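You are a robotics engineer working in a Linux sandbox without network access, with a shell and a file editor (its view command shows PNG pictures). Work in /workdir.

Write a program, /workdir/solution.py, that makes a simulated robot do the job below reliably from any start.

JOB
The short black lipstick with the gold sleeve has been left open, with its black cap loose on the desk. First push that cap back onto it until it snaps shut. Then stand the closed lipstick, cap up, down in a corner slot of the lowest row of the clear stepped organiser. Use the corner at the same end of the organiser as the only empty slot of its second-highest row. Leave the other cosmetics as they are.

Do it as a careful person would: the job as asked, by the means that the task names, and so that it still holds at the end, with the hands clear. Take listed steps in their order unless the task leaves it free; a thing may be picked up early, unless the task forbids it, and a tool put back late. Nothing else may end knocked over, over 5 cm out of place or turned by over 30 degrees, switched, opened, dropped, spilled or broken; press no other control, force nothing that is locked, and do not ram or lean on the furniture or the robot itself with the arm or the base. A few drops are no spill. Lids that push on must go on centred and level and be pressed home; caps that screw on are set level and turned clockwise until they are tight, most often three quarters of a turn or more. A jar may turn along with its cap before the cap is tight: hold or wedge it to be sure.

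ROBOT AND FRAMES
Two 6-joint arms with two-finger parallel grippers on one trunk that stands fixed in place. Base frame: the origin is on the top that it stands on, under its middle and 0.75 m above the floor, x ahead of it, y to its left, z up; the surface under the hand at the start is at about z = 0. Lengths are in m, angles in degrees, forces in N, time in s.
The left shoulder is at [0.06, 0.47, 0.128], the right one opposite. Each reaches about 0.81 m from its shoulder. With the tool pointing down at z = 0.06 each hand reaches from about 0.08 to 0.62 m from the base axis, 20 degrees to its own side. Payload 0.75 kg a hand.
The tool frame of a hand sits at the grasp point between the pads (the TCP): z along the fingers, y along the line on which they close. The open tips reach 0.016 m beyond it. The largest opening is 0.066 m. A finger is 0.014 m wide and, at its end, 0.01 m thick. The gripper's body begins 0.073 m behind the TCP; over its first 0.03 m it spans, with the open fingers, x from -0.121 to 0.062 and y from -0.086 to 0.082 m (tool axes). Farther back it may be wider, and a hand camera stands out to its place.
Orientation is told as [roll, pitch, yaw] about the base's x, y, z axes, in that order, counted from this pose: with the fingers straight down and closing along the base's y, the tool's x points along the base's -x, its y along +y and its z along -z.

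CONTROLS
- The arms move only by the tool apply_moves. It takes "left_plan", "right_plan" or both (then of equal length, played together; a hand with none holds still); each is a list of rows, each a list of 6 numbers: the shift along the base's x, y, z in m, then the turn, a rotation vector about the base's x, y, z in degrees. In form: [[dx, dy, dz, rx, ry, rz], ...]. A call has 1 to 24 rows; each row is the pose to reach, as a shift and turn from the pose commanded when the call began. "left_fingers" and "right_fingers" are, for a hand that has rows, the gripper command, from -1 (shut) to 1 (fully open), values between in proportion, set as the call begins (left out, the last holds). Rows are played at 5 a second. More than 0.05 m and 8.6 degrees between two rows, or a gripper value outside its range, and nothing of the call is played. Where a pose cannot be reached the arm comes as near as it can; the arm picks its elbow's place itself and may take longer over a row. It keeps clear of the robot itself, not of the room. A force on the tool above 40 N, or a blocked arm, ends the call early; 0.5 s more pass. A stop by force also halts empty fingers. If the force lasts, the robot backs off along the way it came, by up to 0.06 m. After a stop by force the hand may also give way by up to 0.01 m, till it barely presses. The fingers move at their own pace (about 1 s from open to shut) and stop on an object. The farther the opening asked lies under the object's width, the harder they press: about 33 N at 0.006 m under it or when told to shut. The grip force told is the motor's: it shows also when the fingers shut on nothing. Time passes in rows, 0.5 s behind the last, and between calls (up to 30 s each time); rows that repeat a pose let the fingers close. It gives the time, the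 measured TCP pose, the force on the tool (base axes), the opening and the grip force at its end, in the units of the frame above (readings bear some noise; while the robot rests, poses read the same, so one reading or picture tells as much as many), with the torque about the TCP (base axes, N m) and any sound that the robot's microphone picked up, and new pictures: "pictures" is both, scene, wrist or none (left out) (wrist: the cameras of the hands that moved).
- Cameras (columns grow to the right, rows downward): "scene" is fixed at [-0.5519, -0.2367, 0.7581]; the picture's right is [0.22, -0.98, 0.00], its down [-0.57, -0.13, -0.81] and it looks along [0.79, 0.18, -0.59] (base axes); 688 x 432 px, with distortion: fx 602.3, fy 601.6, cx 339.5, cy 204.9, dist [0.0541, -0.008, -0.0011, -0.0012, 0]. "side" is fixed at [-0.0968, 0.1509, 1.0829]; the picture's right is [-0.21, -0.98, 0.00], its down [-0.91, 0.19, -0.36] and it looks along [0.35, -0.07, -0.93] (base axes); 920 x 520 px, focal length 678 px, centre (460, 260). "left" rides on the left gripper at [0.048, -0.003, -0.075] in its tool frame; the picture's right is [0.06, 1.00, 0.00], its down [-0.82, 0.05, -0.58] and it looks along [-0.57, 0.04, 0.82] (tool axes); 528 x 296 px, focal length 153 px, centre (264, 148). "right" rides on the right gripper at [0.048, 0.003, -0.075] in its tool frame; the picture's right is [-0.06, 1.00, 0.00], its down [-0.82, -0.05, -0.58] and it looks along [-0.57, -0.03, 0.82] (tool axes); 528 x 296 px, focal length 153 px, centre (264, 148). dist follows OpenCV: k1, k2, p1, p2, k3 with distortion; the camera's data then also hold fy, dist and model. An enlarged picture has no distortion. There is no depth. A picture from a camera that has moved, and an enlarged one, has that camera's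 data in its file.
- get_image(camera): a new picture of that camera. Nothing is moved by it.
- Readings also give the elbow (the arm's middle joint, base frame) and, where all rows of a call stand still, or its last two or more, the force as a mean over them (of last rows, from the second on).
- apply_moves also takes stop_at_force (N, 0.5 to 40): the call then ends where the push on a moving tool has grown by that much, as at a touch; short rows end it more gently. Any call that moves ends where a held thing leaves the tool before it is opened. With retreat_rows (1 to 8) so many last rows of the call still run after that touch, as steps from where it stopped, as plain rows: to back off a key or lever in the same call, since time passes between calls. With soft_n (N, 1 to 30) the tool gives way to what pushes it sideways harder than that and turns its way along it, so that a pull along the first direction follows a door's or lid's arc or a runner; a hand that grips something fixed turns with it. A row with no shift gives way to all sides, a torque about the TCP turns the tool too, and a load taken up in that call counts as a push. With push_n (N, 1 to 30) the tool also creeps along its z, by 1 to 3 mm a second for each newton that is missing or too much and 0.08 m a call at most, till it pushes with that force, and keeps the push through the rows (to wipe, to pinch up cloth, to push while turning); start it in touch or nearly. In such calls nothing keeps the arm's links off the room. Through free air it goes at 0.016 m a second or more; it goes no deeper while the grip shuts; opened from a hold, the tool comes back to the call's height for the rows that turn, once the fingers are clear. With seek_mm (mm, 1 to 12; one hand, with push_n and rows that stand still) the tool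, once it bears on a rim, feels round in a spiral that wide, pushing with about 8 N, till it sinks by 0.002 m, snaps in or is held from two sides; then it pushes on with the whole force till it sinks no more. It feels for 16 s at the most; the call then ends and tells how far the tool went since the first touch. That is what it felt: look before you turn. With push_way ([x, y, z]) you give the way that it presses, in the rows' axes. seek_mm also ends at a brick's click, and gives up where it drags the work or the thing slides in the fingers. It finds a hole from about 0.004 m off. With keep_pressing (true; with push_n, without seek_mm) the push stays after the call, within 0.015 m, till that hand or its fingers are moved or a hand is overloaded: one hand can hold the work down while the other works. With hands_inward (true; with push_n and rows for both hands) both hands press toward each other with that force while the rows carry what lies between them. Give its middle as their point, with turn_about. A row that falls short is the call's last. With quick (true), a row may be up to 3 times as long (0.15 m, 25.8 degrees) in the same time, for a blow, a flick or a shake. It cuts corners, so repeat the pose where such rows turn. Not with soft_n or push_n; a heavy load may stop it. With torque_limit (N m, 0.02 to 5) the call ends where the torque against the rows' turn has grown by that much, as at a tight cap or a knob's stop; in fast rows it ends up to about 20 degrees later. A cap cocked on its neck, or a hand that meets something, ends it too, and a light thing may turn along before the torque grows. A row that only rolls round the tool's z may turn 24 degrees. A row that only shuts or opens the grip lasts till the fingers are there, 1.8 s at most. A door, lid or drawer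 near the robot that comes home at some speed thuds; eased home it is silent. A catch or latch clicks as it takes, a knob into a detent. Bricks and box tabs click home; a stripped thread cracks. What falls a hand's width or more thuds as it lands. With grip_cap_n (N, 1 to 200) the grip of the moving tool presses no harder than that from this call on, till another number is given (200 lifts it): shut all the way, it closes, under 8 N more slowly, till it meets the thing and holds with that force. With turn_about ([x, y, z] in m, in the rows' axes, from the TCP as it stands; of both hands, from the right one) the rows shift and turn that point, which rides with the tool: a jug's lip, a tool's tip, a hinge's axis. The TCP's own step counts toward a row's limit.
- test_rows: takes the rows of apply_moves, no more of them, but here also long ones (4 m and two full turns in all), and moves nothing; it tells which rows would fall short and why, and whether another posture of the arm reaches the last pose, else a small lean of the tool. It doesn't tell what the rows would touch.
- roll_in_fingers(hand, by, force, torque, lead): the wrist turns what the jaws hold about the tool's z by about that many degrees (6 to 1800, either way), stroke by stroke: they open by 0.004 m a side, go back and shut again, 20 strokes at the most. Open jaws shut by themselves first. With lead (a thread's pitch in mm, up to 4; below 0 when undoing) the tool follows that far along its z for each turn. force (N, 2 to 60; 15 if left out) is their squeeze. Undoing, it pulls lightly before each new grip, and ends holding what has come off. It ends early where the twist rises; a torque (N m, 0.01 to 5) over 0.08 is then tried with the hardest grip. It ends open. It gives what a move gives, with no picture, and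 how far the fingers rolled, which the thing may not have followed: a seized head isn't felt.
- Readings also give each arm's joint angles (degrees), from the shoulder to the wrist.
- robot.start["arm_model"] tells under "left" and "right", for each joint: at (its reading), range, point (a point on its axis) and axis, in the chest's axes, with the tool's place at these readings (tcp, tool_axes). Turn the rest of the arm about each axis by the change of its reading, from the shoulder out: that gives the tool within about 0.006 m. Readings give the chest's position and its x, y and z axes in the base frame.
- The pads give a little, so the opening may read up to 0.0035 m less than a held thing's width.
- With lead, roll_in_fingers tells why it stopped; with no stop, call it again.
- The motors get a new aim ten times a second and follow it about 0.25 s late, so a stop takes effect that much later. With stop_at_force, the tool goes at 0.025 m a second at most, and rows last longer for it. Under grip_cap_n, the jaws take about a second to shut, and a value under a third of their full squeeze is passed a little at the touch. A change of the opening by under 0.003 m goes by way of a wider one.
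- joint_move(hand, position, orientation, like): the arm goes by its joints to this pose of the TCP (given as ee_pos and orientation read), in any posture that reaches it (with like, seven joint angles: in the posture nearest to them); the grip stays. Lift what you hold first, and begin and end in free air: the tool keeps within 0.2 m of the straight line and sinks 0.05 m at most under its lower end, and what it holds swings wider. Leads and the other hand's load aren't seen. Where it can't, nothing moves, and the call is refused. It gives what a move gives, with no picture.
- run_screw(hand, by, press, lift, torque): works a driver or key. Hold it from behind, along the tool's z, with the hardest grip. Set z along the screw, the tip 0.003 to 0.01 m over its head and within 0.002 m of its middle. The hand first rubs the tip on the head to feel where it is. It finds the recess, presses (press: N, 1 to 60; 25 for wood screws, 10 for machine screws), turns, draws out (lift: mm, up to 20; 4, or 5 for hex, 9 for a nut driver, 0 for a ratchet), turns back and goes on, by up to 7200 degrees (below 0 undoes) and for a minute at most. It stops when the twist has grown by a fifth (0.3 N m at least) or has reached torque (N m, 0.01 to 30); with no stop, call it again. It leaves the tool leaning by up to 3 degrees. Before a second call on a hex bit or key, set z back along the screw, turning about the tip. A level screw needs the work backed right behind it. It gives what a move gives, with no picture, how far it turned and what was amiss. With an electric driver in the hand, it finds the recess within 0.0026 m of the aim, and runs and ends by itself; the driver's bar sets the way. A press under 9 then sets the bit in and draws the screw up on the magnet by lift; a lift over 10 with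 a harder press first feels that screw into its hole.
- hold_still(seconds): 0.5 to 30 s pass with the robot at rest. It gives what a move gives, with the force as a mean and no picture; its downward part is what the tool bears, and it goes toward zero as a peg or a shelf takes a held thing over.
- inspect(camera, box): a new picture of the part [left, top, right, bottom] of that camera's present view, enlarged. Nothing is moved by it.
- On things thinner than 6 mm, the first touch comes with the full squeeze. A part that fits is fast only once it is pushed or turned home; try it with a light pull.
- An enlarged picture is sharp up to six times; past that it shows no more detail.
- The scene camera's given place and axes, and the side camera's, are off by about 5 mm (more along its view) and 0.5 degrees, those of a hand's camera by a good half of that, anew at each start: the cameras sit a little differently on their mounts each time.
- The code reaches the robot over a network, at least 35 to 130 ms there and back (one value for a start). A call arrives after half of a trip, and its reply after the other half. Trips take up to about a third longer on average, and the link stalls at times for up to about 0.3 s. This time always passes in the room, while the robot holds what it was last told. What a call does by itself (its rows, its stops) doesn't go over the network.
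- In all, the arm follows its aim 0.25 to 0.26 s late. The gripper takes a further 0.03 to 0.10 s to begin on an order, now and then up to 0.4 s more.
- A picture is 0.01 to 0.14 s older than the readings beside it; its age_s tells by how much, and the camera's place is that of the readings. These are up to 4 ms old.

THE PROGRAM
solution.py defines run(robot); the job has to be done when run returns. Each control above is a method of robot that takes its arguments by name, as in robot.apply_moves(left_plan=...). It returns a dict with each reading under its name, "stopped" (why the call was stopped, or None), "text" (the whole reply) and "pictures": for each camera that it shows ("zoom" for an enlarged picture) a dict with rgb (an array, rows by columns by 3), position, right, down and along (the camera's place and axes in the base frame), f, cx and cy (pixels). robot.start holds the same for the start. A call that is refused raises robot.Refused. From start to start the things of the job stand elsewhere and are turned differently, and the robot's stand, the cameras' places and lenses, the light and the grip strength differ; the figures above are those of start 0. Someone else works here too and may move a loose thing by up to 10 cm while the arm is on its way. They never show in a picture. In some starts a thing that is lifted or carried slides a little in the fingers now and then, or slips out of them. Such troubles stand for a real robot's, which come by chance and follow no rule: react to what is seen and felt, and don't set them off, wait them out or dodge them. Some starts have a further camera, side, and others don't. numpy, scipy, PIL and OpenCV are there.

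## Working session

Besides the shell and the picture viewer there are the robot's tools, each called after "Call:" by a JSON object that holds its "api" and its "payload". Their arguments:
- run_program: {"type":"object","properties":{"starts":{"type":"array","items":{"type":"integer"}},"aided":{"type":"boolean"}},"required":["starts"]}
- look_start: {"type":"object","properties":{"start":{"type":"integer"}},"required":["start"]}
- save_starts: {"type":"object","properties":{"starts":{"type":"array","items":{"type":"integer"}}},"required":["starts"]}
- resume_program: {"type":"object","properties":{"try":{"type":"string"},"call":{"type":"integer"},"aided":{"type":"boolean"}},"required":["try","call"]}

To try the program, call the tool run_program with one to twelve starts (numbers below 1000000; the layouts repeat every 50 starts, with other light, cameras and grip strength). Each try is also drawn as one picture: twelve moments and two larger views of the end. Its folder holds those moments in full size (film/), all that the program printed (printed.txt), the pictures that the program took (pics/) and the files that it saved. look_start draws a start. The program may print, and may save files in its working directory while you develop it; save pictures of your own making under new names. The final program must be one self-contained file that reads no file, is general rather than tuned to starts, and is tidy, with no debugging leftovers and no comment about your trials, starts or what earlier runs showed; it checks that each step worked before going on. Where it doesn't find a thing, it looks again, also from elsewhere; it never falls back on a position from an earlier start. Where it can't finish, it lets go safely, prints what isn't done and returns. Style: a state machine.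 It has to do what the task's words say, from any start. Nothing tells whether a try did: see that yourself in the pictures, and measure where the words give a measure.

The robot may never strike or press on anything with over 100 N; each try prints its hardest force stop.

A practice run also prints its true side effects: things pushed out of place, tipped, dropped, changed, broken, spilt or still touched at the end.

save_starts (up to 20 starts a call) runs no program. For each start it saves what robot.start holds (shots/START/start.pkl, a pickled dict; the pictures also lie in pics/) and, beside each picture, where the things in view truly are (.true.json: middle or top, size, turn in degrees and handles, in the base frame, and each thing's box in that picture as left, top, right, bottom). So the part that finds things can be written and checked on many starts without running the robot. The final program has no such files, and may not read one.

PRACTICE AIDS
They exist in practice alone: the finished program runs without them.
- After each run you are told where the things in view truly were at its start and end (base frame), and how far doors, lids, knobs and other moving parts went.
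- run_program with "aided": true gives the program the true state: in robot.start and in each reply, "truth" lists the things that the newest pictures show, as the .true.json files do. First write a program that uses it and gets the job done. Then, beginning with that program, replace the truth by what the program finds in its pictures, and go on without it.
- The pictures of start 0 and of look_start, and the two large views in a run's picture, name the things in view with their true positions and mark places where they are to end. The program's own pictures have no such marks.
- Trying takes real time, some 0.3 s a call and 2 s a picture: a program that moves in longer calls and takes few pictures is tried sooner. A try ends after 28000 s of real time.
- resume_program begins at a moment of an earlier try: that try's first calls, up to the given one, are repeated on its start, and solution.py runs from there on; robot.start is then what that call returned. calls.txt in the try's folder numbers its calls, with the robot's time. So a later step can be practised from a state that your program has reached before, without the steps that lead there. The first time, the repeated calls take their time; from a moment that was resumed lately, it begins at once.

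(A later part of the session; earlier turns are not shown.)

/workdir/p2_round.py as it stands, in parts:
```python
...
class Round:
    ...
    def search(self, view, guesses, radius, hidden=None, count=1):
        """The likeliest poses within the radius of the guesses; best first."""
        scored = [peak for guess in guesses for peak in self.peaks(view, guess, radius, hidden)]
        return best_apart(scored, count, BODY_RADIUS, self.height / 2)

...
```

Call:
{"api": "run_program", "payload": {"starts": [300,301,302,303,304,305,306,307,308,309,310,311], "aided": false}}

```text
start 300: the program ran to its end; ended at 122 s after 83 calls; force stops 0; side effects: none; picture: runs/041_start300/film.png
truly, at the start (base frame, m): black lipstick middle [0.154, -0.091, 0.014], turned 95.0 degrees; front row sixth slot top [0.35, -0.18, 0.003], turned -89.0 degrees; square dusty pink lip gloss wand middle [0.401, -0.051, 0.079], turned -90.0 degrees; beige square lip gloss wand middle [0.427, -0.05, 0.103], turned -90.0 degrees; square mauve-pink lip gloss wand middle [0.401, -0.076, 0.078], turned -90.0 degrees; plum lip gloss wand middle [0.427, -0.072, 0.103], turned -90.0 degrees; black-capped rosewood lip gloss wand middle [0.401, -0.105, 0.078], turned -90.0 degrees; dark teal lip gloss wand middle [0.427, -0.097, 0.103], turned -90.0 degrees; square dusty pink lip gloss middle [0.401, -0.051, 0.054], turned -90.0 degrees; lilac lip gloss wand middle [0.268, -0.033, 0.009], turned -6.0 degrees; coral lip gloss wand middle [0.299, -0.044, 0.007], turned 4.0 degrees; beige square lip gloss middle [0.427, -0.05, 0.074], turned -90.0 degrees; black-capped terracotta lip gloss wand middle [0.402, -0.131, 0.078], turned -90.0 degrees; square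 mauve-pink lip gloss middle [0.401, -0.076, 0.054], turned -90.0 degrees; pink rosette lip gloss wand middle [0.427, -0.124, 0.102], turned -90.0 degrees; plum lip gloss middle [0.427, -0.072, 0.075], turned -90.0 degrees
truly, at the end (base frame, m): black lipstick middle [0.35, -0.18, 0.017], turned 89.0 degrees; front row sixth slot top [0.35, -0.18, 0.003], turned -89.0 degrees; cream jar lid middle [0.298, -0.573, 0.05], turned -115.0 degrees; purple exercise book middle [0.33, 0.442, 0.01], turned -85.0 degrees; plastic sticker wallet middle [0.353, 0.475, 0.014], turned -72.0 degrees; colourful sticker magazine middle [0.351, 0.415, 0.006], turned -87.0 degrees; powder compact catch middle [0.378, -0.496, 0.01], slid to -0.0 (shut 0.0, open 0.002); powder compact lid middle [0.4, -0.516, 0.025], turned to 0.1 degrees (shut 0.0, open 100.0); lower puzzle magazine middle [0.343, 0.419, 0.002], turned -87.0 degrees; green mouse mat middle [0.412, -0.413, 0.001], turned -93.0 degrees; white cream jar middle [0.298, -0.573, 0.027], turned -115.0 degrees; yellow lip gloss middle [0.328, -0.278, 0.011], turned -102.0 degrees; pink piglet powder compact middle [0.4, -0.516, 0.008], turned -132.0 degrees; yellow lip gloss wand middle [0.349, -0.282, 0.011], turned -102.0 degrees; black sunglasses middle [0.548, -0.431, 0.094], turned -98.0 degrees; small wire sunglasses middle [0.528, -0.381, 0.065], turned -90.0 degrees
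truly, parts that move: powder compact lid turns from 0 (shut) to 100 (open) degrees: 0.1 at the start, 0.1 to 0.1 on the way, 0.1 at the end; powder compact catch slides from 0 (shut) to 2 (open) mm: -0 at the start, -0 to -0 on the way, -0 at the end; black lipstick sleeve turns from 0 (shut) to 300 (open) degrees: -0 at the start, -0 to -0 on the way, -0 at the end; black lipstick bullet slides from 0 (shut) to 14 (open) mm: -0 at the start, -0 to -0 on the way, -0 at the end
Done: the lipstick is capped and stands in the corner slot.

start 301: the program ran to its end; ended at 125 s after 86 calls; force stops 0; side effects: none; picture: runs/041_start301/film.png
truly, at the start (base frame, m): black lipstick middle [0.027, -0.156, 0.014], turned -41.0 degrees; front row sixth slot top [0.35, -0.18, 0.003], turned -89.0 degrees; square dusty pink lip gloss wand middle [0.401, -0.051, 0.079], turned -90.0 degrees; beige square lip gloss wand middle [0.427, -0.05, 0.103], turned -90.0 degrees; square mauve-pink lip gloss wand middle [0.401, -0.077, 0.078], turned -90.0 degrees; plum lip gloss wand middle [0.427, -0.072, 0.103], turned -90.0 degrees; black-capped rosewood lip gloss wand middle [0.401, -0.105, 0.078], turned -90.0 degrees; dark teal lip gloss wand middle [0.427, -0.097, 0.103], turned -90.0 degrees; lilac lip gloss wand middle [0.268, -0.033, 0.009], turned -6.0 degrees; coral lip gloss wand middle [0.299, -0.044, 0.007], turned 4.0 degrees; square dusty pink lip gloss middle [0.401, -0.051, 0.054], turned -90.0 degrees; beige square lip gloss middle [0.427, -0.05, 0.074], turned -90.0 degrees; red and white lipstick middle [0.237, -0.031, 0.01], turned 174.0 degrees; black-capped terracotta lip gloss wand middle [0.402, -0.131, 0.078], turned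 -90.0 degrees; lilac lip gloss middle [0.266, -0.055, 0.008], turned -6.0 degrees; pink rosette lip gloss wand middle [0.427, -0.124, 0.102], turned -90.0 degrees
truly, at the end (base frame, m): black lipstick middle [0.35, -0.178, 0.017], turned -66.0 degrees; front row sixth slot top [0.35, -0.18, 0.003], turned -89.0 degrees; cream jar lid middle [0.298, -0.573, 0.05], turned -115.0 degrees; sweet tub lid middle [0.451, -0.58, 0.109], turned -128.0 degrees; purple exercise book middle [0.33, 0.442, 0.01], turned -85.0 degrees; powder compact catch middle [0.378, -0.497, 0.01], slid to -0.0 (shut 0.0, open 0.002); powder compact lid middle [0.4, -0.516, 0.025], turned to 0.1 degrees (shut 0.0, open 100.0); plastic sticker wallet middle [0.353, 0.474, 0.014], turned -72.0 degrees; colourful sticker magazine middle [0.351, 0.415, 0.006], turned -87.0 degrees; lower puzzle magazine middle [0.343, 0.419, 0.002], turned -87.0 degrees; green mouse mat middle [0.412, -0.414, 0.001], turned -93.0 degrees; white cream jar middle [0.298, -0.573, 0.027], turned -115.0 degrees; pink piglet powder compact middle [0.4, -0.516, 0.008], turned -132.0 degrees; yellow lip gloss middle [0.328, -0.278, 0.011], turned -102.0 degrees; yellow lip gloss wand middle [0.349, -0.282, 0.011], turned -102.0 degrees; black sunglasses middle [0.548, -0.431, 0.094], turned -98.0 degrees
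truly, parts that move: powder compact lid turns from 0 (shut) to 100 (open) degrees: 0.1 at the start, 0.1 to 0.1 on the way, 0.1 at the end; powder compact catch slides from 0 (shut) to 2 (open) mm: -0 at the start, -0 to -0 on the way, -0 at the end; pale pink basket left handle turns from 0 (shut) to 104 (open) degrees: -0 at the start, -0 to -0 on the way, -0 at the end; black lipstick sleeve turns from 0 (shut) to 300 (open) degrees: -0 at the start, -0 to 0.5 on the way, 0.5 at the end; black lipstick bullet slides from 0 (shut) to 14 (open) mm: -0 at the start, -0 to -0 on the way, 0 at the end
Done: the lipstick is capped and stands in the corner slot.

start 302: the program ran to its end; ended at 115 s after 84 calls; force stops 0; side effects: none; picture: runs/041_start302/film.png
truly, at the start (base frame, m): black lipstick middle [0.172, -0.183, 0.014], turned 92.0 degrees; front row sixth slot top [0.35, -0.18, 0.003], turned -89.0 degrees; canister lid middle [0.494, 0.618, 0.108], turned -30.0 degrees; plastic sticker wallet middle [0.353, 0.474, 0.014], turned -72.0 degrees; lamp head middle [0.55, 0.62, 0.153], turned to -0.1 degrees (shut -15.0, open 50.0); purple exercise book middle [0.33, 0.442, 0.01], turned -85.0 degrees; white charger plug middle [0.573, 0.494, 0.087], turned -131.0 degrees; brick-red lip gloss wand middle [0.428, -0.18, 0.095], turned -90.0 degrees; colourful sticker magazine middle [0.351, 0.415, 0.006], turned -87.0 degrees; white charger cord middle [0.498, 0.566, 0.039]; small wire sunglasses middle [0.528, -0.381, 0.065], turned -90.0 degrees; lower puzzle magazine middle [0.343, 0.419, 0.002], turned -87.0 degrees; yellow lip gloss wand middle [0.349, -0.282, 0.011], turned -102.0 degrees; mint pen cap middle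 [0.566, 0.321, 0.13], turned -59.0 degrees; black sunglasses middle [0.548, -0.431, 0.094], turned -98.0 degrees; yellow lip gloss middle [0.328, -0.278, 0.011], turned -102.0 degrees
truly, at the end (base frame, m): black lipstick middle [0.35, -0.179, 0.017], turned 92.0 degrees; front row sixth slot top [0.35, -0.18, 0.003], turned -89.0 degrees; canister lid middle [0.494, 0.618, 0.108], turned -30.0 degrees; plastic sticker wallet middle [0.353, 0.474, 0.014], turned -72.0 degrees; lamp head middle [0.55, 0.62, 0.153], turned to -0.1 degrees (shut -15.0, open 50.0); purple exercise book middle [0.33, 0.442, 0.01], turned -85.0 degrees; white charger plug middle [0.573, 0.494, 0.087], turned -131.0 degrees; colourful sticker magazine middle [0.351, 0.415, 0.006], turned -87.0 degrees; white charger cord middle [0.498, 0.566, 0.039]; lower puzzle magazine middle [0.343, 0.419, 0.002], turned -87.0 degrees; mint pen cap middle [0.566, 0.321, 0.13], turned -59.0 degrees; cream jar lid middle [0.298, -0.573, 0.05], turned -115.0 degrees; yellow lamb figure middle [0.526, 0.424, 0.026], turned -55.0 degrees; clear green box lid middle [0.592, 0.434, 0.073], turned to -0.0 degrees (shut 0.0, open 115.0); red and white canister middle [0.494, 0.618, 0.056], turned -30.0 degrees; short black pen cap middle [0.581, 0.325, 0.123], turned -58.0 degrees
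truly, parts that move: lamp head turns from -15 (shut) to 50 (open) degrees: -0.1 at the start, -0.1 to -0.1 on the way, -0.1 at the end; black lipstick sleeve turns from 0 (shut) to 300 (open) degrees: -0 at the start, -0 to 2.4 on the way, 0.4 at the end; black lipstick bullet slides from 0 (shut) to 14 (open) mm: -0 at the start, -0 to -0 on the way, -0 at the end; clear green box lid turns from 0 (shut) to 115 (open) degrees: -0 at the start, -0 to -0 on the way, -0 at the end
Done: the lipstick is capped and stands in the corner slot.

start 303: the program ran to its end; ended at 202 s after 201 calls; force stops 0; side effects: none; picture: runs/041_start303/film.png
truly, at the start (base frame, m): black lipstick middle [0.078, -0.111, 0.014], turned 53.0 degrees; front row sixth slot top [0.3, -0.18, 0.003], turned -89.0 degrees; square dusty pink lip gloss wand middle [0.351, -0.051, 0.079], turned -90.0 degrees; beige square lip gloss wand middle [0.377, -0.05, 0.103], turned -90.0 degrees; plum lip gloss wand middle [0.377, -0.072, 0.103], turned -90.0 degrees; square mauve-pink lip gloss wand middle [0.351, -0.077, 0.078], turned -90.0 degrees; dark teal lip gloss wand middle [0.377, -0.097, 0.103], turned -90.0 degrees; black-capped rosewood lip gloss wand middle [0.351, -0.105, 0.078], turned -90.0 degrees; beige square lip gloss middle [0.377, -0.05, 0.074], turned -90.0 degrees; pink rosette lip gloss wand middle [0.377, -0.124, 0.102], turned -90.0 degrees; square dusty pink lip gloss middle [0.351, -0.051, 0.054], turned -90.0 degrees; plum lip gloss middle [0.377, -0.072, 0.075], turned -90.0 degrees; black-capped terracotta lip gloss wand middle [0.352, -0.131, 0.078], turned -90.0 degrees; square mauve-pink lip gloss middle [0.351, -0.077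, 0.054], turned -90.0 degrees; dark teal lip gloss middle [0.377, -0.097, 0.075], turned -90.0 degrees; black-capped rosewood lip gloss middle [0.351, -0.105, 0.052], turned -90.0 degrees
truly, at the end (base frame, m): black lipstick middle [0.3, -0.18, 0.017], turned 39.0 degrees; front row sixth slot top [0.3, -0.18, 0.003], turned -89.0 degrees; sweet tub lid middle [0.401, -0.58, 0.109], turned -128.0 degrees; black sunglasses middle [0.498, -0.431, 0.094], turned -98.0 degrees; powder compact lid middle [0.35, -0.516, 0.025], turned to 0.1 degrees (shut 0.0, open 100.0); powder compact catch middle [0.328, -0.497, 0.01], slid to -0.0 (shut 0.0, open 0.002); cream jar lid middle [0.248, -0.573, 0.05], turned -115.0 degrees; plastic sticker wallet middle [0.303, 0.474, 0.014], turned -72.0 degrees; purple exercise book middle [0.28, 0.442, 0.01], turned -85.0 degrees; small wire sunglasses middle [0.478, -0.381, 0.065], turned -90.0 degrees; green mouse mat middle [0.362, -0.414, 0.001], turned -93.0 degrees; colourful sticker magazine middle [0.301, 0.415, 0.006], turned -87.0 degrees; lower puzzle magazine middle [0.293, 0.419, 0.002], turned -87.0 degrees; pink piglet powder compact middle [0.35, -0.516, 0.008], turned -132.0 degrees; mint pen cap middle [0.516, 0.321, 0.13], turned -59.0 degrees; yellow lip gloss wand middle [0.299, -0.282, 0.011], turned -102.0 degrees
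truly, parts that move: black lipstick sleeve turns from 0 (shut) to 300 (open) degrees: -0 at the start, -0 to 2.2 on the way, 2.2 at the end; black lipstick bullet slides from 0 (shut) to 14 (open) mm: -0 at the start, -0 to 0.1 on the way, 0.1 at the end; powder compact lid turns from 0 (shut) to 100 (open) degrees: 0.1 at the start, 0.1 to 0.1 on the way, 0.1 at the end; powder compact catch slides from 0 (shut) to 2 (open) mm: -0 at the start, -0 to -0 on the way, -0 at the end
Done: the lipstick is capped and stands in the corner slot.

start 304: the program ran to its end; ended at 118 s after 83 calls; force stops 0; side effects: none; picture: runs/041_start304/film.png
truly, at the start (base frame, m): black lipstick middle [0.132, -0.149, 0.014], turned 147.0 degrees; front row sixth slot top [0.35, -0.18, 0.003], turned -89.0 degrees; sweet tub lid middle [0.451, -0.58, 0.109], turned -128.0 degrees; canister lid middle [0.494, 0.618, 0.108], turned -30.0 degrees; black sunglasses middle [0.548, -0.431, 0.094], turned -98.0 degrees; lamp head middle [0.55, 0.62, 0.153], turned to -0.1 degrees (shut -15.0, open 50.0); powder compact lid middle [0.4, -0.516, 0.025], turned to 0.1 degrees (shut 0.0, open 100.0); plastic sticker wallet middle [0.353, 0.474, 0.014], turned -72.0 degrees; cream jar lid middle [0.298, -0.573, 0.05], turned -115.0 degrees; white charger plug middle [0.573, 0.494, 0.087], turned -131.0 degrees; powder compact catch middle [0.378, -0.497, 0.01], slid to -0.0 (shut 0.0, open 0.002); red sweet tub middle [0.451, -0.58, 0.056], turned -128.0 degrees; purple exercise book middle [0.33, 0.442, 0.01], turned -85.0 degrees; mint pen cap middle [0.566, 0.321, 0.13], turned -59.0 degrees; small wire sunglasses middle [0.528, -0.381, 0.065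], turned -90.0 degrees; white charger cord middle [0.498, 0.566, 0.039]
truly, at the end (base frame, m): black lipstick middle [0.351, -0.179, 0.017], turned 142.0 degrees; front row sixth slot top [0.351, -0.18, 0.003], turned -89.0 degrees; canister lid middle [0.494, 0.618, 0.108], turned -30.0 degrees; lamp head middle [0.55, 0.62, 0.153], turned to -0.1 degrees (shut -15.0, open 50.0); plastic sticker wallet middle [0.353, 0.474, 0.014], turned -72.0 degrees; cream jar lid middle [0.298, -0.573, 0.05], turned -115.0 degrees; white charger plug middle [0.573, 0.494, 0.087], turned -131.0 degrees; purple exercise book middle [0.33, 0.442, 0.01], turned -85.0 degrees; mint pen cap middle [0.566, 0.321, 0.13], turned -59.0 degrees; white charger cord middle [0.498, 0.566, 0.039]; sweet tub lid middle [0.451, -0.58, 0.109], turned -128.0 degrees; colourful sticker magazine middle [0.351, 0.415, 0.006], turned -87.0 degrees; powder compact catch middle [0.378, -0.497, 0.01], slid to -0.0 (shut 0.0, open 0.002); powder compact lid middle [0.4, -0.516, 0.025], turned to 0.1 degrees (shut 0.0, open 100.0); lower puzzle magazine middle [0.343, 0.419, 0.002], turned -87.0 degrees; short black pen cap middle [0.581, 0.325, 0.123], turned -58.0 degrees
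truly, parts that move: lamp head turns from -15 (shut) to 50 (open) degrees: -0.1 at the start, -0.1 to -0.1 on the way, -0.1 at the end; powder compact lid turns from 0 (shut) to 100 (open) degrees: 0.1 at the start, 0.1 to 0.1 on the way, 0.1 at the end; powder compact catch slides from 0 (shut) to 2 (open) mm: -0 at the start, -0 to -0 on the way, -0 at the end; black lipstick sleeve turns from 0 (shut) to 300 (open) degrees: -0 at the start, -0 to 1.6 on the way, 1.6 at the end; black lipstick bullet slides from 0 (shut) to 14 (open) mm: -0 at the start, -0 to -0 on the way, -0 at the end
Done: the lipstick is capped and stands in the corner slot.

start 305: the program ran to its end; ended at 120 s after 83 calls; force stops 0; side effects: none; picture: runs/041_start305/film.png
truly, at the start (base frame, m): black lipstick middle [0.13, -0.205, 0.014], turned -92.0 degrees; front row sixth slot top [0.35, -0.18, 0.003], turned -89.0 degrees; square dusty pink lip gloss wand middle [0.401, -0.051, 0.079], turned -90.0 degrees; beige square lip gloss wand middle [0.427, -0.05, 0.103], turned -90.0 degrees; square mauve-pink lip gloss wand middle [0.401, -0.076, 0.078], turned -90.0 degrees; plum lip gloss wand middle [0.427, -0.072, 0.103], turned -90.0 degrees; black-capped rosewood lip gloss wand middle [0.401, -0.105, 0.078], turned -90.0 degrees; dark teal lip gloss wand middle [0.427, -0.097, 0.103], turned -90.0 degrees; lilac lip gloss wand middle [0.268, -0.033, 0.009], turned -6.0 degrees; coral lip gloss wand middle [0.299, -0.044, 0.007], turned 4.0 degrees; square dusty pink lip gloss middle [0.401, -0.051, 0.054], turned -90.0 degrees; red and white lipstick middle [0.237, -0.031, 0.01], turned 174.0 degrees; beige square lip gloss middle [0.427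, -0.05, 0.074], turned -90.0 degrees; lilac lip gloss middle [0.266, -0.055, 0.008], turned -6.0 degrees; square mauve-pink lip gloss middle [0.401, -0.076, 0.054], turned -90.0 degrees; black-capped terracotta lip gloss wand middle [0.402, -0.131, 0.078], turned -90.0 degrees
truly, at the end (base frame, m): black lipstick middle [0.352, -0.178, 0.017], turned -100.0 degrees; front row sixth slot top [0.35, -0.18, 0.003], turned -89.0 degrees; cream jar lid middle [0.298, -0.573, 0.05], turned -115.0 degrees; purple exercise book middle [0.33, 0.442, 0.01], turned -85.0 degrees; powder compact catch middle [0.378, -0.496, 0.01], slid to -0.0 (shut 0.0, open 0.002); plastic sticker wallet middle [0.353, 0.475, 0.014], turned -72.0 degrees; powder compact lid middle [0.4, -0.516, 0.025], turned to 0.1 degrees (shut 0.0, open 100.0); colourful sticker magazine middle [0.351, 0.415, 0.006], turned -87.0 degrees; lower puzzle magazine middle [0.343, 0.419, 0.002], turned -87.0 degrees; green mouse mat middle [0.412, -0.413, 0.001], turned -93.0 degrees; white cream jar middle [0.298, -0.573, 0.027], turned -115.0 degrees; pink piglet powder compact middle [0.4, -0.516, 0.008], turned -132.0 degrees; yellow lip gloss middle [0.328, -0.278, 0.011], turned -102.0 degrees; yellow lip gloss wand middle [0.349, -0.282, 0.011], turned -102.0 degrees; black sunglasses middle [0.548, -0.431, 0.094], turned -98.0 degrees; small wire sunglasses middle [0.528, -0.381, 0.065], turned -90.0 degrees
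truly, parts that move: powder compact catch slides from 0 (shut) to 2 (open) mm: -0 at the start, -0 to -0 on the way, -0 at the end; powder compact lid turns from 0 (shut) to 100 (open) degrees: 0.1 at the start, 0.1 to 0.1 on the way, 0.1 at the end; black lipstick sleeve turns from 0 (shut) to 300 (open) degrees: -0 at the start, -0 to 3.2 on the way, 3.2 at the end; black lipstick bullet slides from 0 (shut) to 14 (open) mm: -0 at the start, -0 to 0.1 on the way, 0.1 at the end
Done: the lipstick is capped and stands in the corner slot.

start 306: the program ran to its end; ended at 115 s after 81 calls; force stops 0; side effects: none; picture: runs/041_start306/film.png
truly, at the start (base frame, m): black lipstick middle [0.073, -0.143, 0.014], turned 142.0 degrees; front row sixth slot top [0.35, -0.18, 0.003], turned -89.0 degrees; canister lid middle [0.494, 0.618, 0.108], turned -30.0 degrees; plastic sticker wallet middle [0.353, 0.475, 0.014], turned -72.0 degrees; cream jar lid middle [0.298, -0.573, 0.05], turned -115.0 degrees; purple exercise book middle [0.33, 0.442, 0.01], turned -85.0 degrees; colourful sticker magazine middle [0.351, 0.415, 0.006], turned -87.0 degrees; lamp head middle [0.55, 0.62, 0.153], turned to -0.1 degrees (shut -15.0, open 50.0); white charger cord middle [0.498, 0.567, 0.039]; sweet tub lid middle [0.451, -0.58, 0.109], turned -128.0 degrees; white charger plug middle [0.572, 0.494, 0.087], turned -131.0 degrees; lower puzzle magazine middle [0.343, 0.419, 0.002], turned -87.0 degrees; powder compact catch middle [0.378, -0.496, 0.01], slid to -0.0 (shut 0.0, open 0.002); powder compact lid middle [0.4, -0.516, 0.025], turned to 0.1 degrees (shut 0.0, open 100.0); yellow lamb figure middle [0.526, 0.424, 0.026], turned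 -55.0 degrees; mint pen cap middle [0.566, 0.321, 0.13], turned -59.0 degrees
truly, at the end (base frame, m): black lipstick middle [0.351, -0.179, 0.017], turned 131.0 degrees; front row sixth slot top [0.35, -0.18, 0.003], turned -89.0 degrees; canister lid middle [0.494, 0.618, 0.108], turned -30.0 degrees; plastic sticker wallet middle [0.353, 0.475, 0.014], turned -72.0 degrees; purple exercise book middle [0.33, 0.442, 0.01], turned -85.0 degrees; colourful sticker magazine middle [0.351, 0.415, 0.006], turned -87.0 degrees; lamp head middle [0.55, 0.62, 0.153], turned to -0.1 degrees (shut -15.0, open 50.0); white charger cord middle [0.498, 0.567, 0.039]; lower puzzle magazine middle [0.343, 0.419, 0.002], turned -87.0 degrees; white charger plug middle [0.572, 0.494, 0.087], turned -131.0 degrees; yellow lamb figure middle [0.526, 0.424, 0.026], turned -55.0 degrees; mint pen cap middle [0.566, 0.321, 0.13], turned -59.0 degrees; red and white canister middle [0.494, 0.618, 0.056], turned -30.0 degrees; clear green box lid middle [0.592, 0.434, 0.073], turned to -0.0 degrees (shut 0.0, open 115.0); clear jar lid middle [0.584, 0.497, 0.055], turned -90.0 degrees; cream jar lid middle [0.298, -0.573, 0.05], turned -115.0 degrees
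truly, parts that move: lamp head turns from -15 (shut) to 50 (open) degrees: -0.1 at the start, -0.1 to -0.1 on the way, -0.1 at the end; powder compact catch slides from 0 (shut) to 2 (open) mm: -0 at the start, -0 to -0 on the way, -0 at the end; powder compact lid turns from 0 (shut) to 100 (open) degrees: 0.1 at the start, 0.1 to 0.1 on the way, 0.1 at the end; black lipstick sleeve turns from 0 (shut) to 300 (open) degrees: -0 at the start, -0 to 0.4 on the way, 0.4 at the end; black lipstick bullet slides from 0 (shut) to 14 (open) mm: -0 at the start, -0 to -0 on the way, 0 at the end; clear green box lid turns from 0 (shut) to 115 (open) degrees: -0 at the start, -0 to -0 on the way, -0 at the end
Done: the lipstick is capped and stands in the corner slot.

start 307: the program ran to its end; ended at 143 s after 120 calls; force stops 0; side effects: none; picture: runs/041_start307/film.png
truly, at the start (base frame, m): black lipstick middle [0.053, -0.278, 0.014], turned 37.0 degrees; front row sixth slot top [0.3, -0.18, 0.003], turned -89.0 degrees; white charger plug middle [0.522, 0.494, 0.087], turned -131.0 degrees; canister lid middle [0.444, 0.618, 0.108], turned -30.0 degrees; lamp head middle [0.5, 0.62, 0.153], turned to -0.1 degrees (shut -15.0, open 50.0); white charger cord middle [0.448, 0.567, 0.039]; clear green box lid middle [0.542, 0.434, 0.073], turned to -0.0 degrees (shut 0.0, open 115.0); yellow lamb figure middle [0.476, 0.424, 0.026], turned -55.0 degrees; mint pen cap middle [0.516, 0.321, 0.13], turned -59.0 degrees; clear jar lid middle [0.534, 0.497, 0.055], turned -90.0 degrees; short black pen cap middle [0.531, 0.325, 0.123], turned -58.0 degrees; plastic sticker wallet middle [0.303, 0.475, 0.014], turned -72.0 degrees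; round hamster figure middle [0.496, 0.354, 0.048], turned -62.0 degrees; green-capped pen cap middle [0.502, 0.292, 0.123], turned -59.0 degrees; red and white canister middle [0.444, 0.618, 0.056], turned -30.0 degrees; colourful sticker magazine middle [0.301, 0.415, 0.006], turned -87.0 degrees
truly, at the end (base frame, m): black lipstick middle [0.3, -0.181, 0.017], turned 13.0 degrees; front row sixth slot top [0.301, -0.18, 0.003], turned -89.0 degrees; white charger plug middle [0.522, 0.494, 0.087], turned -131.0 degrees; canister lid middle [0.444, 0.618, 0.108], turned -30.0 degrees; lamp head middle [0.5, 0.62, 0.153], turned to -0.1 degrees (shut -15.0, open 50.0); white charger cord middle [0.448, 0.567, 0.039]; clear green box lid middle [0.542, 0.434, 0.073], turned to -0.0 degrees (shut 0.0, open 115.0); yellow lamb figure middle [0.476, 0.424, 0.026], turned -55.0 degrees; mint pen cap middle [0.516, 0.321, 0.13], turned -59.0 degrees; clear jar lid middle [0.534, 0.497, 0.055], turned -90.0 degrees; plastic sticker wallet middle [0.303, 0.475, 0.014], turned -72.0 degrees; short black pen cap middle [0.531, 0.325, 0.123], turned -58.0 degrees; round hamster figure middle [0.496, 0.354, 0.048], turned -62.0 degrees; green-capped pen cap middle [0.502, 0.292, 0.123], turned -59.0 degrees; red and white canister middle [0.444, 0.618, 0.056], turned -30.0 degrees; colourful sticker magazine middle [0.301, 0.415, 0.006], turned -87.0 degrees
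truly, parts that move: lamp head turns from -15 (shut) to 50 (open) degrees: -0.1 at the start, -0.1 to -0.1 on the way, -0.1 at the end; clear green box lid turns from 0 (shut) to 115 (open) degrees: -0 at the start, -0 to -0 on the way, -0 at the end; black lipstick sleeve turns from 0 (shut) to 300 (open) degrees: -0 at the start, -0 to 0.5 on the way, 0.4 at the end; black lipstick bullet slides from 0 (shut) to 14 (open) mm: -0 at the start, -0 to -0 on the way, 0 at the end
Done: the lipstick is capped and stands in the corner slot.

start 308: the program ran to its end; ended at 115 s after 82 calls; force stops 0; side effects: none; picture: runs/041_start308/film.png
truly, at the start (base frame, m): black lipstick middle [0.08, -0.149, 0.014], turned -67.0 degrees; front row sixth slot top [0.35, -0.23, 0.003], turned -89.0 degrees; canister lid middle [0.494, 0.568, 0.108], turned -30.0 degrees; lamp head middle [0.55, 0.57, 0.153], turned to -0.1 degrees (shut -15.0, open 50.0); white charger cord middle [0.498, 0.517, 0.039]; plastic sticker wallet middle [0.353, 0.425, 0.014], turned -72.0 degrees; red and white canister middle [0.494, 0.568, 0.056], turned -30.0 degrees; purple exercise book middle [0.33, 0.392, 0.01], turned -85.0 degrees; white charger plug middle [0.572, 0.444, 0.087], turned -131.0 degrees; colourful sticker magazine middle [0.351, 0.365, 0.006], turned -87.0 degrees; lower puzzle magazine middle [0.343, 0.369, 0.002], turned -87.0 degrees; lamp neck middle [0.575, 0.589, 0.101], turned to -0.0 degrees (shut -25.0, open 40.0); clear jar lid middle [0.584, 0.447, 0.055], turned -90.0 degrees; yellow lamb figure middle [0.526, 0.374, 0.026], turned -55.0 degrees; clear green box lid middle [0.592, 0.384, 0.073], turned to -0.0 degrees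 (shut 0.0, open 115.0); burger desk lamp middle [0.567, 0.54, 0.021], turned -90.0 degrees
truly, at the end (base frame, m): black lipstick middle [0.351, -0.229, 0.017], turned -85.0 degrees; front row sixth slot top [0.35, -0.23, 0.003], turned -89.0 degrees; canister lid middle [0.494, 0.568, 0.108], turned -30.0 degrees; lamp head middle [0.55, 0.57, 0.153], turned to -0.1 degrees (shut -15.0, open 50.0); white charger cord middle [0.498, 0.517, 0.039]; plastic sticker wallet middle [0.353, 0.425, 0.014], turned -72.0 degrees; red and white canister middle [0.494, 0.568, 0.056], turned -30.0 degrees; purple exercise book middle [0.33, 0.392, 0.01], turned -85.0 degrees; white charger plug middle [0.572, 0.444, 0.087], turned -131.0 degrees; colourful sticker magazine middle [0.351, 0.365, 0.006], turned -87.0 degrees; lower puzzle magazine middle [0.343, 0.369, 0.002], turned -87.0 degrees; lamp neck middle [0.575, 0.589, 0.101], turned to -0.0 degrees (shut -25.0, open 40.0); clear jar lid middle [0.584, 0.447, 0.055], turned -90.0 degrees; yellow lamb figure middle [0.526, 0.374, 0.026], turned -55.0 degrees; clear green box lid middle [0.592, 0.384, 0.073], turned to -0.0 degrees (shut 0.0, open 115.0); yellow lip gloss middle [0.328, -0.328, 0.011], turned -102.0 degrees
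truly, parts that move: lamp head turns from -15 (shut) to 50 (open) degrees: -0.1 at the start, -0.1 to -0.1 on the way, -0.1 at the end; lamp neck turns from -25 (shut) to 40 (open) degrees: -0 at the start, -0 to -0 on the way, -0 at the end; clear green box lid turns from 0 (shut) to 115 (open) degrees: -0 at the start, -0 to -0 on the way, -0 at the end; black lipstick sleeve turns from 0 (shut) to 300 (open) degrees: -0 at the start, -0 to 1.6 on the way, 1.6 at the end; black lipstick bullet slides from 0 (shut) to 14 (open) mm: -0 at the start, -0 to 0.1 on the way, 0.1 at the end
Done: the lipstick is capped and stands in the corner slot.

start 309: the program ran to its end; ended at 117 s after 83 calls; force stops 0; side effects: none; picture: runs/041_start309/film.png
truly, at the start (base frame, m): black lipstick middle [0.141, -0.153, 0.014], turned 133.0 degrees; front row sixth slot top [0.35, -0.18, 0.003], turned -89.0 degrees; canister lid middle [0.494, 0.618, 0.108], turned -30.0 degrees; plastic sticker wallet middle [0.353, 0.474, 0.014], turned -72.0 degrees; purple exercise book middle [0.33, 0.442, 0.01], turned -85.0 degrees; colourful sticker magazine middle [0.351, 0.415, 0.006], turned -87.0 degrees; lamp head middle [0.55, 0.62, 0.153], turned to -0.1 degrees (shut -15.0, open 50.0); yellow lip gloss wand middle [0.349, -0.282, 0.011], turned -102.0 degrees; brick-red lip gloss wand middle [0.428, -0.18, 0.095], turned -90.0 degrees; white charger plug middle [0.573, 0.494, 0.087], turned -131.0 degrees; lower puzzle magazine middle [0.343, 0.419, 0.002], turned -87.0 degrees; white charger cord middle [0.498, 0.566, 0.039]; yellow lip gloss middle [0.328, -0.278, 0.011], turned -102.0 degrees; green mouse mat middle [0.412, -0.414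, 0.001], turned -93.0 degrees; small wire sunglasses middle [0.528, -0.381, 0.065], turned -90.0 degrees; mint pen cap middle [0.566, 0.321, 0.13], turned -59.0 degrees
truly, at the end (base frame, m): black lipstick middle [0.35, -0.179, 0.017], turned 124.0 degrees; front row sixth slot top [0.35, -0.18, 0.003], turned -89.0 degrees; canister lid middle [0.494, 0.618, 0.108], turned -30.0 degrees; plastic sticker wallet middle [0.353, 0.474, 0.014], turned -72.0 degrees; purple exercise book middle [0.33, 0.442, 0.01], turned -85.0 degrees; colourful sticker magazine middle [0.351, 0.415, 0.006], turned -87.0 degrees; lamp head middle [0.55, 0.62, 0.153], turned to -0.1 degrees (shut -15.0, open 50.0); lower puzzle magazine middle [0.343, 0.419, 0.002], turned -87.0 degrees; white charger plug middle [0.573, 0.494, 0.087], turned -131.0 degrees; white charger cord middle [0.498, 0.566, 0.039]; yellow lamb figure middle [0.526, 0.424, 0.026], turned -55.0 degrees; mint pen cap middle [0.566, 0.321, 0.13], turned -59.0 degrees; cream jar lid middle [0.298, -0.573, 0.05], turned -115.0 degrees; clear green box lid middle [0.592, 0.434, 0.073], turned to -0.0 degrees (shut 0.0, open 115.0); red and white canister middle [0.494, 0.618, 0.056], turned -30.0 degrees; clear jar lid middle [0.584, 0.497, 0.055], turned -90.0 degrees
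truly, parts that move: lamp head turns from -15 (shut) to 50 (open) degrees: -0.1 at the start, -0.1 to -0.1 on the way, -0.1 at the end; black lipstick sleeve turns from 0 (shut) to 300 (open) degrees: -0 at the start, -0 to 0.1 on the way, -0 at the end; black lipstick bullet slides from 0 (shut) to 14 (open) mm: -0 at the start, -0 to -0 on the way, -0 at the end; clear green box lid turns from 0 (shut) to 115 (open) degrees: -0 at the start, -0 to -0 on the way, -0 at the end
Done: the lipstick is capped and stands in the corner slot.

start 310: the program ran to its end; ended at 128 s after 89 calls; force stops 0; side effects: none; picture: runs/041_start310/film.png
truly, at the start (base frame, m): black lipstick middle [0.113, -0.231, 0.014], turned -117.0 degrees; front row sixth slot top [0.35, -0.23, 0.003], turned -89.0 degrees; canister lid middle [0.494, 0.568, 0.108], turned -30.0 degrees; lamp head middle [0.55, 0.57, 0.153], turned to -0.1 degrees (shut -15.0, open 50.0); sweet tub lid middle [0.451, -0.63, 0.109], turned -128.0 degrees; white charger cord middle [0.498, 0.517, 0.039]; plastic sticker wallet middle [0.353, 0.425, 0.014], turned -72.0 degrees; red and white canister middle [0.494, 0.568, 0.056], turned -30.0 degrees; white charger plug middle [0.572, 0.444, 0.087], turned -131.0 degrees; powder compact lid middle [0.4, -0.566, 0.025], turned to 0.1 degrees (shut 0.0, open 100.0); cream jar lid middle [0.298, -0.623, 0.05], turned -115.0 degrees; powder compact catch middle [0.378, -0.546, 0.01], slid to -0.0 (shut 0.0, open 0.002); black sunglasses middle [0.548, -0.481, 0.094], turned -98.0 degrees; purple exercise book middle [0.33, 0.392, 0.01], turned -85.0 degrees; green mouse mat middle [0.412, -0.463, 0.001], turned -93.0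 degrees; lamp neck middle [0.575, 0.589, 0.101], turned to -0.0 degrees (shut -25.0, open 40.0)
truly, at the end (base frame, m): black lipstick middle [0.349, -0.23, 0.017], turned -128.0 degrees; front row sixth slot top [0.35, -0.23, 0.003], turned -89.0 degrees; canister lid middle [0.494, 0.568, 0.108], turned -30.0 degrees; lamp head middle [0.55, 0.57, 0.153], turned to -0.1 degrees (shut -15.0, open 50.0); white charger cord middle [0.498, 0.517, 0.039]; plastic sticker wallet middle [0.353, 0.425, 0.014], turned -72.0 degrees; red and white canister middle [0.494, 0.568, 0.056], turned -30.0 degrees; white charger plug middle [0.572, 0.444, 0.087], turned -131.0 degrees; purple exercise book middle [0.33, 0.392, 0.01], turned -85.0 degrees; lamp neck middle [0.575, 0.589, 0.101], turned to -0.0 degrees (shut -25.0, open 40.0); yellow lip gloss middle [0.328, -0.328, 0.011], turned -102.0 degrees; colourful sticker magazine middle [0.351, 0.365, 0.006], turned -87.0 degrees; yellow lip gloss wand middle [0.349, -0.332, 0.011], turned -102.0 degrees; clear jar lid middle [0.584, 0.447, 0.055], turned -90.0 degrees; lower puzzle magazine middle [0.343, 0.369, 0.002], turned -87.0 degrees; brick-red lip gloss wand middle [0.428, -0.23, 0.095], turned -90.0 degrees
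truly, parts that move: lamp head turns from -15 (shut) to 50 (open) degrees: -0.1 at the start, -0.1 to -0.1 on the way, -0.1 at the end; powder compact lid turns from 0 (shut) to 100 (open) degrees: 0.1 at the start, 0.1 to 0.1 on the way, 0.1 at the end; powder compact catch slides from 0 (shut) to 2 (open) mm: -0 at the start, -0 to -0 on the way, -0 at the end; lamp neck turns from -25 (shut) to 40 (open) degrees: -0 at the start, -0 to -0 on the way, -0 at the end; black lipstick sleeve turns from 0 (shut) to 300 (open) degrees: -0 at the start, -0 to 0.3 on the way, -0 at the end; black lipstick bullet slides from 0 (shut) to 14 (open) mm: -0 at the start, -0 to -0 on the way, -0 at the end
Done: the lipstick is capped and stands in the corner slot.

start 311: the program ran to its end; ended at 117 s after 83 calls; force stops 0; side effects: none; picture: runs/041_start311/film.png
truly, at the start (base frame, m): black lipstick middle [0.029, -0.165, 0.014], turned -115.0 degrees; front row sixth slot top [0.35, -0.18, 0.003], turned -89.0 degrees; black sunglasses middle [0.548, -0.431, 0.094], turned -98.0 degrees; sweet tub lid middle [0.451, -0.58, 0.109], turned -128.0 degrees; canister lid middle [0.494, 0.618, 0.108], turned -30.0 degrees; plastic sticker wallet middle [0.353, 0.475, 0.014], turned -72.0 degrees; small wire sunglasses middle [0.528, -0.381, 0.065], turned -90.0 degrees; lamp head middle [0.55, 0.62, 0.153], turned to -0.1 degrees (shut -15.0, open 50.0); purple exercise book middle [0.33, 0.442, 0.01], turned -85.0 degrees; powder compact lid middle [0.4, -0.516, 0.025], turned to 0.1 degrees (shut 0.0, open 100.0); white charger plug middle [0.572, 0.494, 0.087], turned -131.0 degrees; colourful sticker magazine middle [0.351,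 0.415, 0.006], turned -87.0 degrees; green mouse mat middle [0.412, -0.413, 0.001], turned -93.0 degrees; white charger cord middle [0.498, 0.567, 0.039]; grey-blue glasses sleeve middle [0.594, -0.395, 0.122], turned -90.0 degrees; powder compact catch middle [0.378, -0.496, 0.01], slid to -0.0 (shut 0.0, open 0.002)
truly, at the end (base frame, m): black lipstick middle [0.351, -0.179, 0.017], turned -135.0 degrees; front row sixth slot top [0.351, -0.18, 0.003], turned -89.0 degrees; canister lid middle [0.494, 0.618, 0.108], turned -30.0 degrees; plastic sticker wallet middle [0.353, 0.475, 0.014], turned -72.0 degrees; lamp head middle [0.55, 0.62, 0.153], turned to -0.1 degrees (shut -15.0, open 50.0); purple exercise book middle [0.33, 0.442, 0.01], turned -85.0 degrees; white charger plug middle [0.572, 0.494, 0.087], turned -131.0 degrees; colourful sticker magazine middle [0.351, 0.415, 0.006], turned -87.0 degrees; white charger cord middle [0.498, 0.567, 0.039]; lower puzzle magazine middle [0.343, 0.419, 0.002], turned -87.0 degrees; mint pen cap middle [0.566, 0.321, 0.13], turned -59.0 degrees; yellow lamb figure middle [0.526, 0.424, 0.026], turned -55.0 degrees; cream jar lid middle [0.298, -0.573, 0.05], turned -115.0 degrees; clear green box lid middle [0.592, 0.434, 0.073], turned to -0.0 degrees (shut 0.0, open 115.0); red and white canister middle [0.494, 0.618, 0.056], turned -30.0 degrees; clear jar lid middle [0.584, 0.497, 0.055], turned -90.0 degrees
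truly, parts that move: lamp head turns from -15 (shut) to 50 (open) degrees: -0.1 at the start, -0.1 to -0.1 on the way, -0.1 at the end; powder compact lid turns from 0 (shut) to 100 (open) degrees: 0.1 at the start, 0.1 to 0.1 on the way, 0.1 at the end; powder compact catch slides from 0 (shut) to 2 (open) mm: -0 at the start, -0 to -0 on the way, -0 at the end; black lipstick sleeve turns from 0 (shut) to 300 (open) degrees: -0 at the start, -0 to 3.5 on the way, 3.5 at the end; black lipstick bullet slides from 0 (shut) to 14 (open) mm: -0 at the start, -0 to 0.2 on the way, 0.2 at the end; clear green box lid turns from 0 (shut) to 115 (open) degrees: -0 at the start, -0 to -0 on the way, -0 at the end
Done: the lipstick is capped and stands in the corner slot.
```

View /workdir/runs/041_start303/film.png

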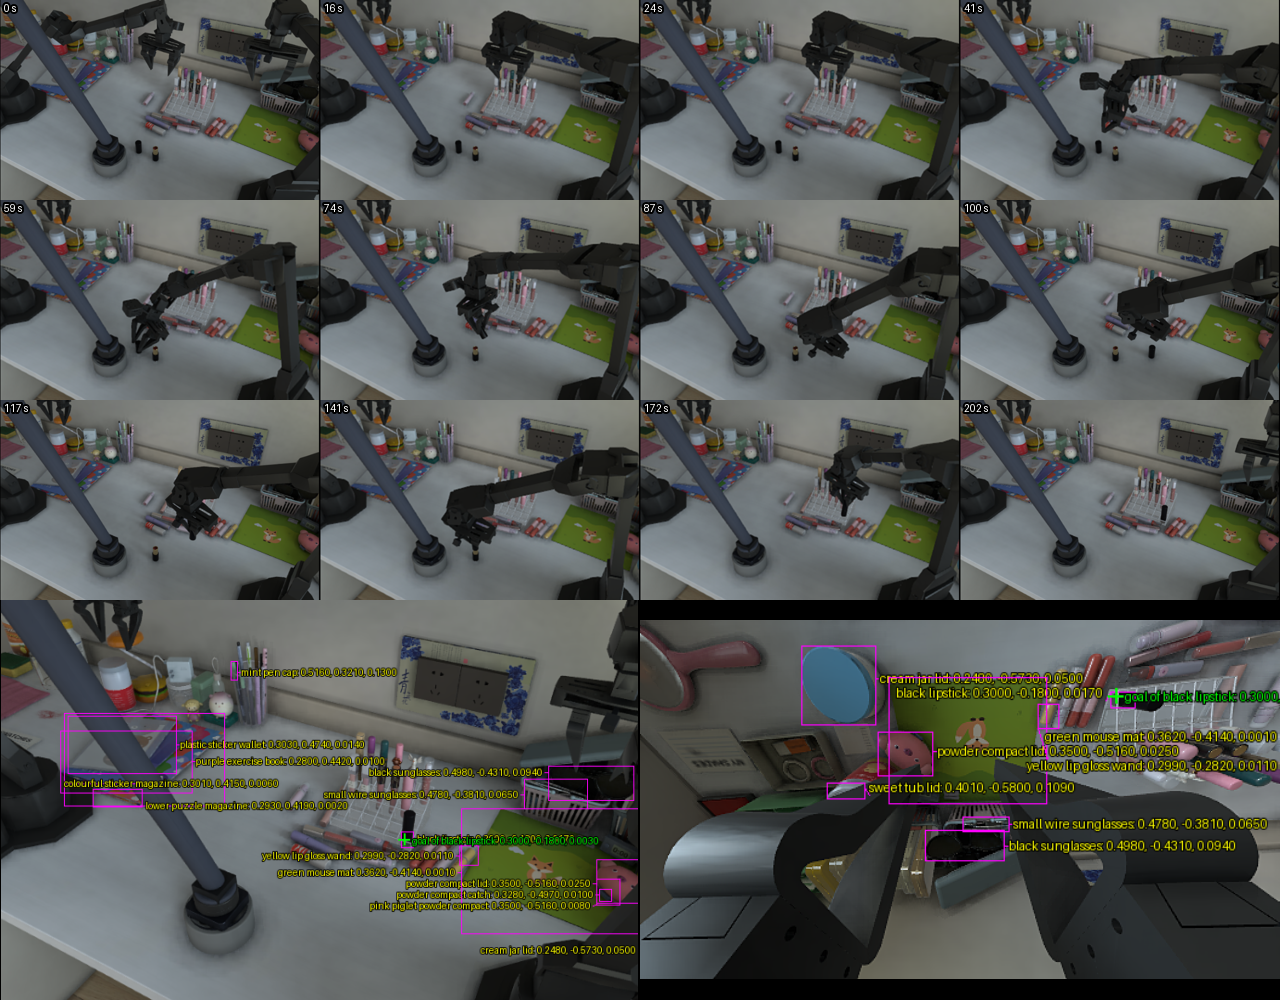

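```bash
cd /workdir; cat runs/041_start303/printed.txt | tail -5; cut -c1-110 runs/041_start303/calls.txt | awk '{print $2,$3,$4,$5}' | head -3; python3 - <<'E'
import re,itertools
L=[l for l in open('/workdir/runs/041_start303/calls.txt')]
print(L[:3])
k=[re.search(r'(apply_moves|test_rows|inspect|get_image|joint_move)',l) for l in L]
k=[m.group(1) for m in k if m]
print(' '.join(f"{a[:4]}{'x%d'%n if n>1 else ''}" for a,n in ((a,len(list(g))) for a,g in itertools.groupby(k))))
E
ls runs/041_start303/film
```

```text
Done: the lipstick is capped and stands in the corner slot.
5.5 s apply_moves 
7.4 s apply_moves 
8.2 s joint_move 
['1 5.5 s apply_moves\n', '2 7.4 s apply_moves\n', '3 8.2 s joint_move\n']
applx2 join get_ appl insp get_ insp test get_ insp testx19 applx2 insp testx67 appl insp test appl insp appl insp applx2 join insp get_ test applx4 insp applx4 join get_ insp test get_ insp test appl insp test appl insp applx2 insp applx2 join insp get_ insp test appl inspx2 appl insp appl insp appl insp appl insp appl insp appl insp appl insp appl insp appl insp appl insp applx3 join insp applx2 inspx2 appl inspx2 appl inspx2 appl inspx2 appl inspx2 appl insp appl insp appl insp applx2 join applx2 insp appl
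00_0s.png
01_16s.png
02_24s.png
03_41s.png
04_59s.png
05_74s.png
06_87s.png
07_100s.png
08_117s.png
09_141s.png
10_172s.png
11_202s.png
```

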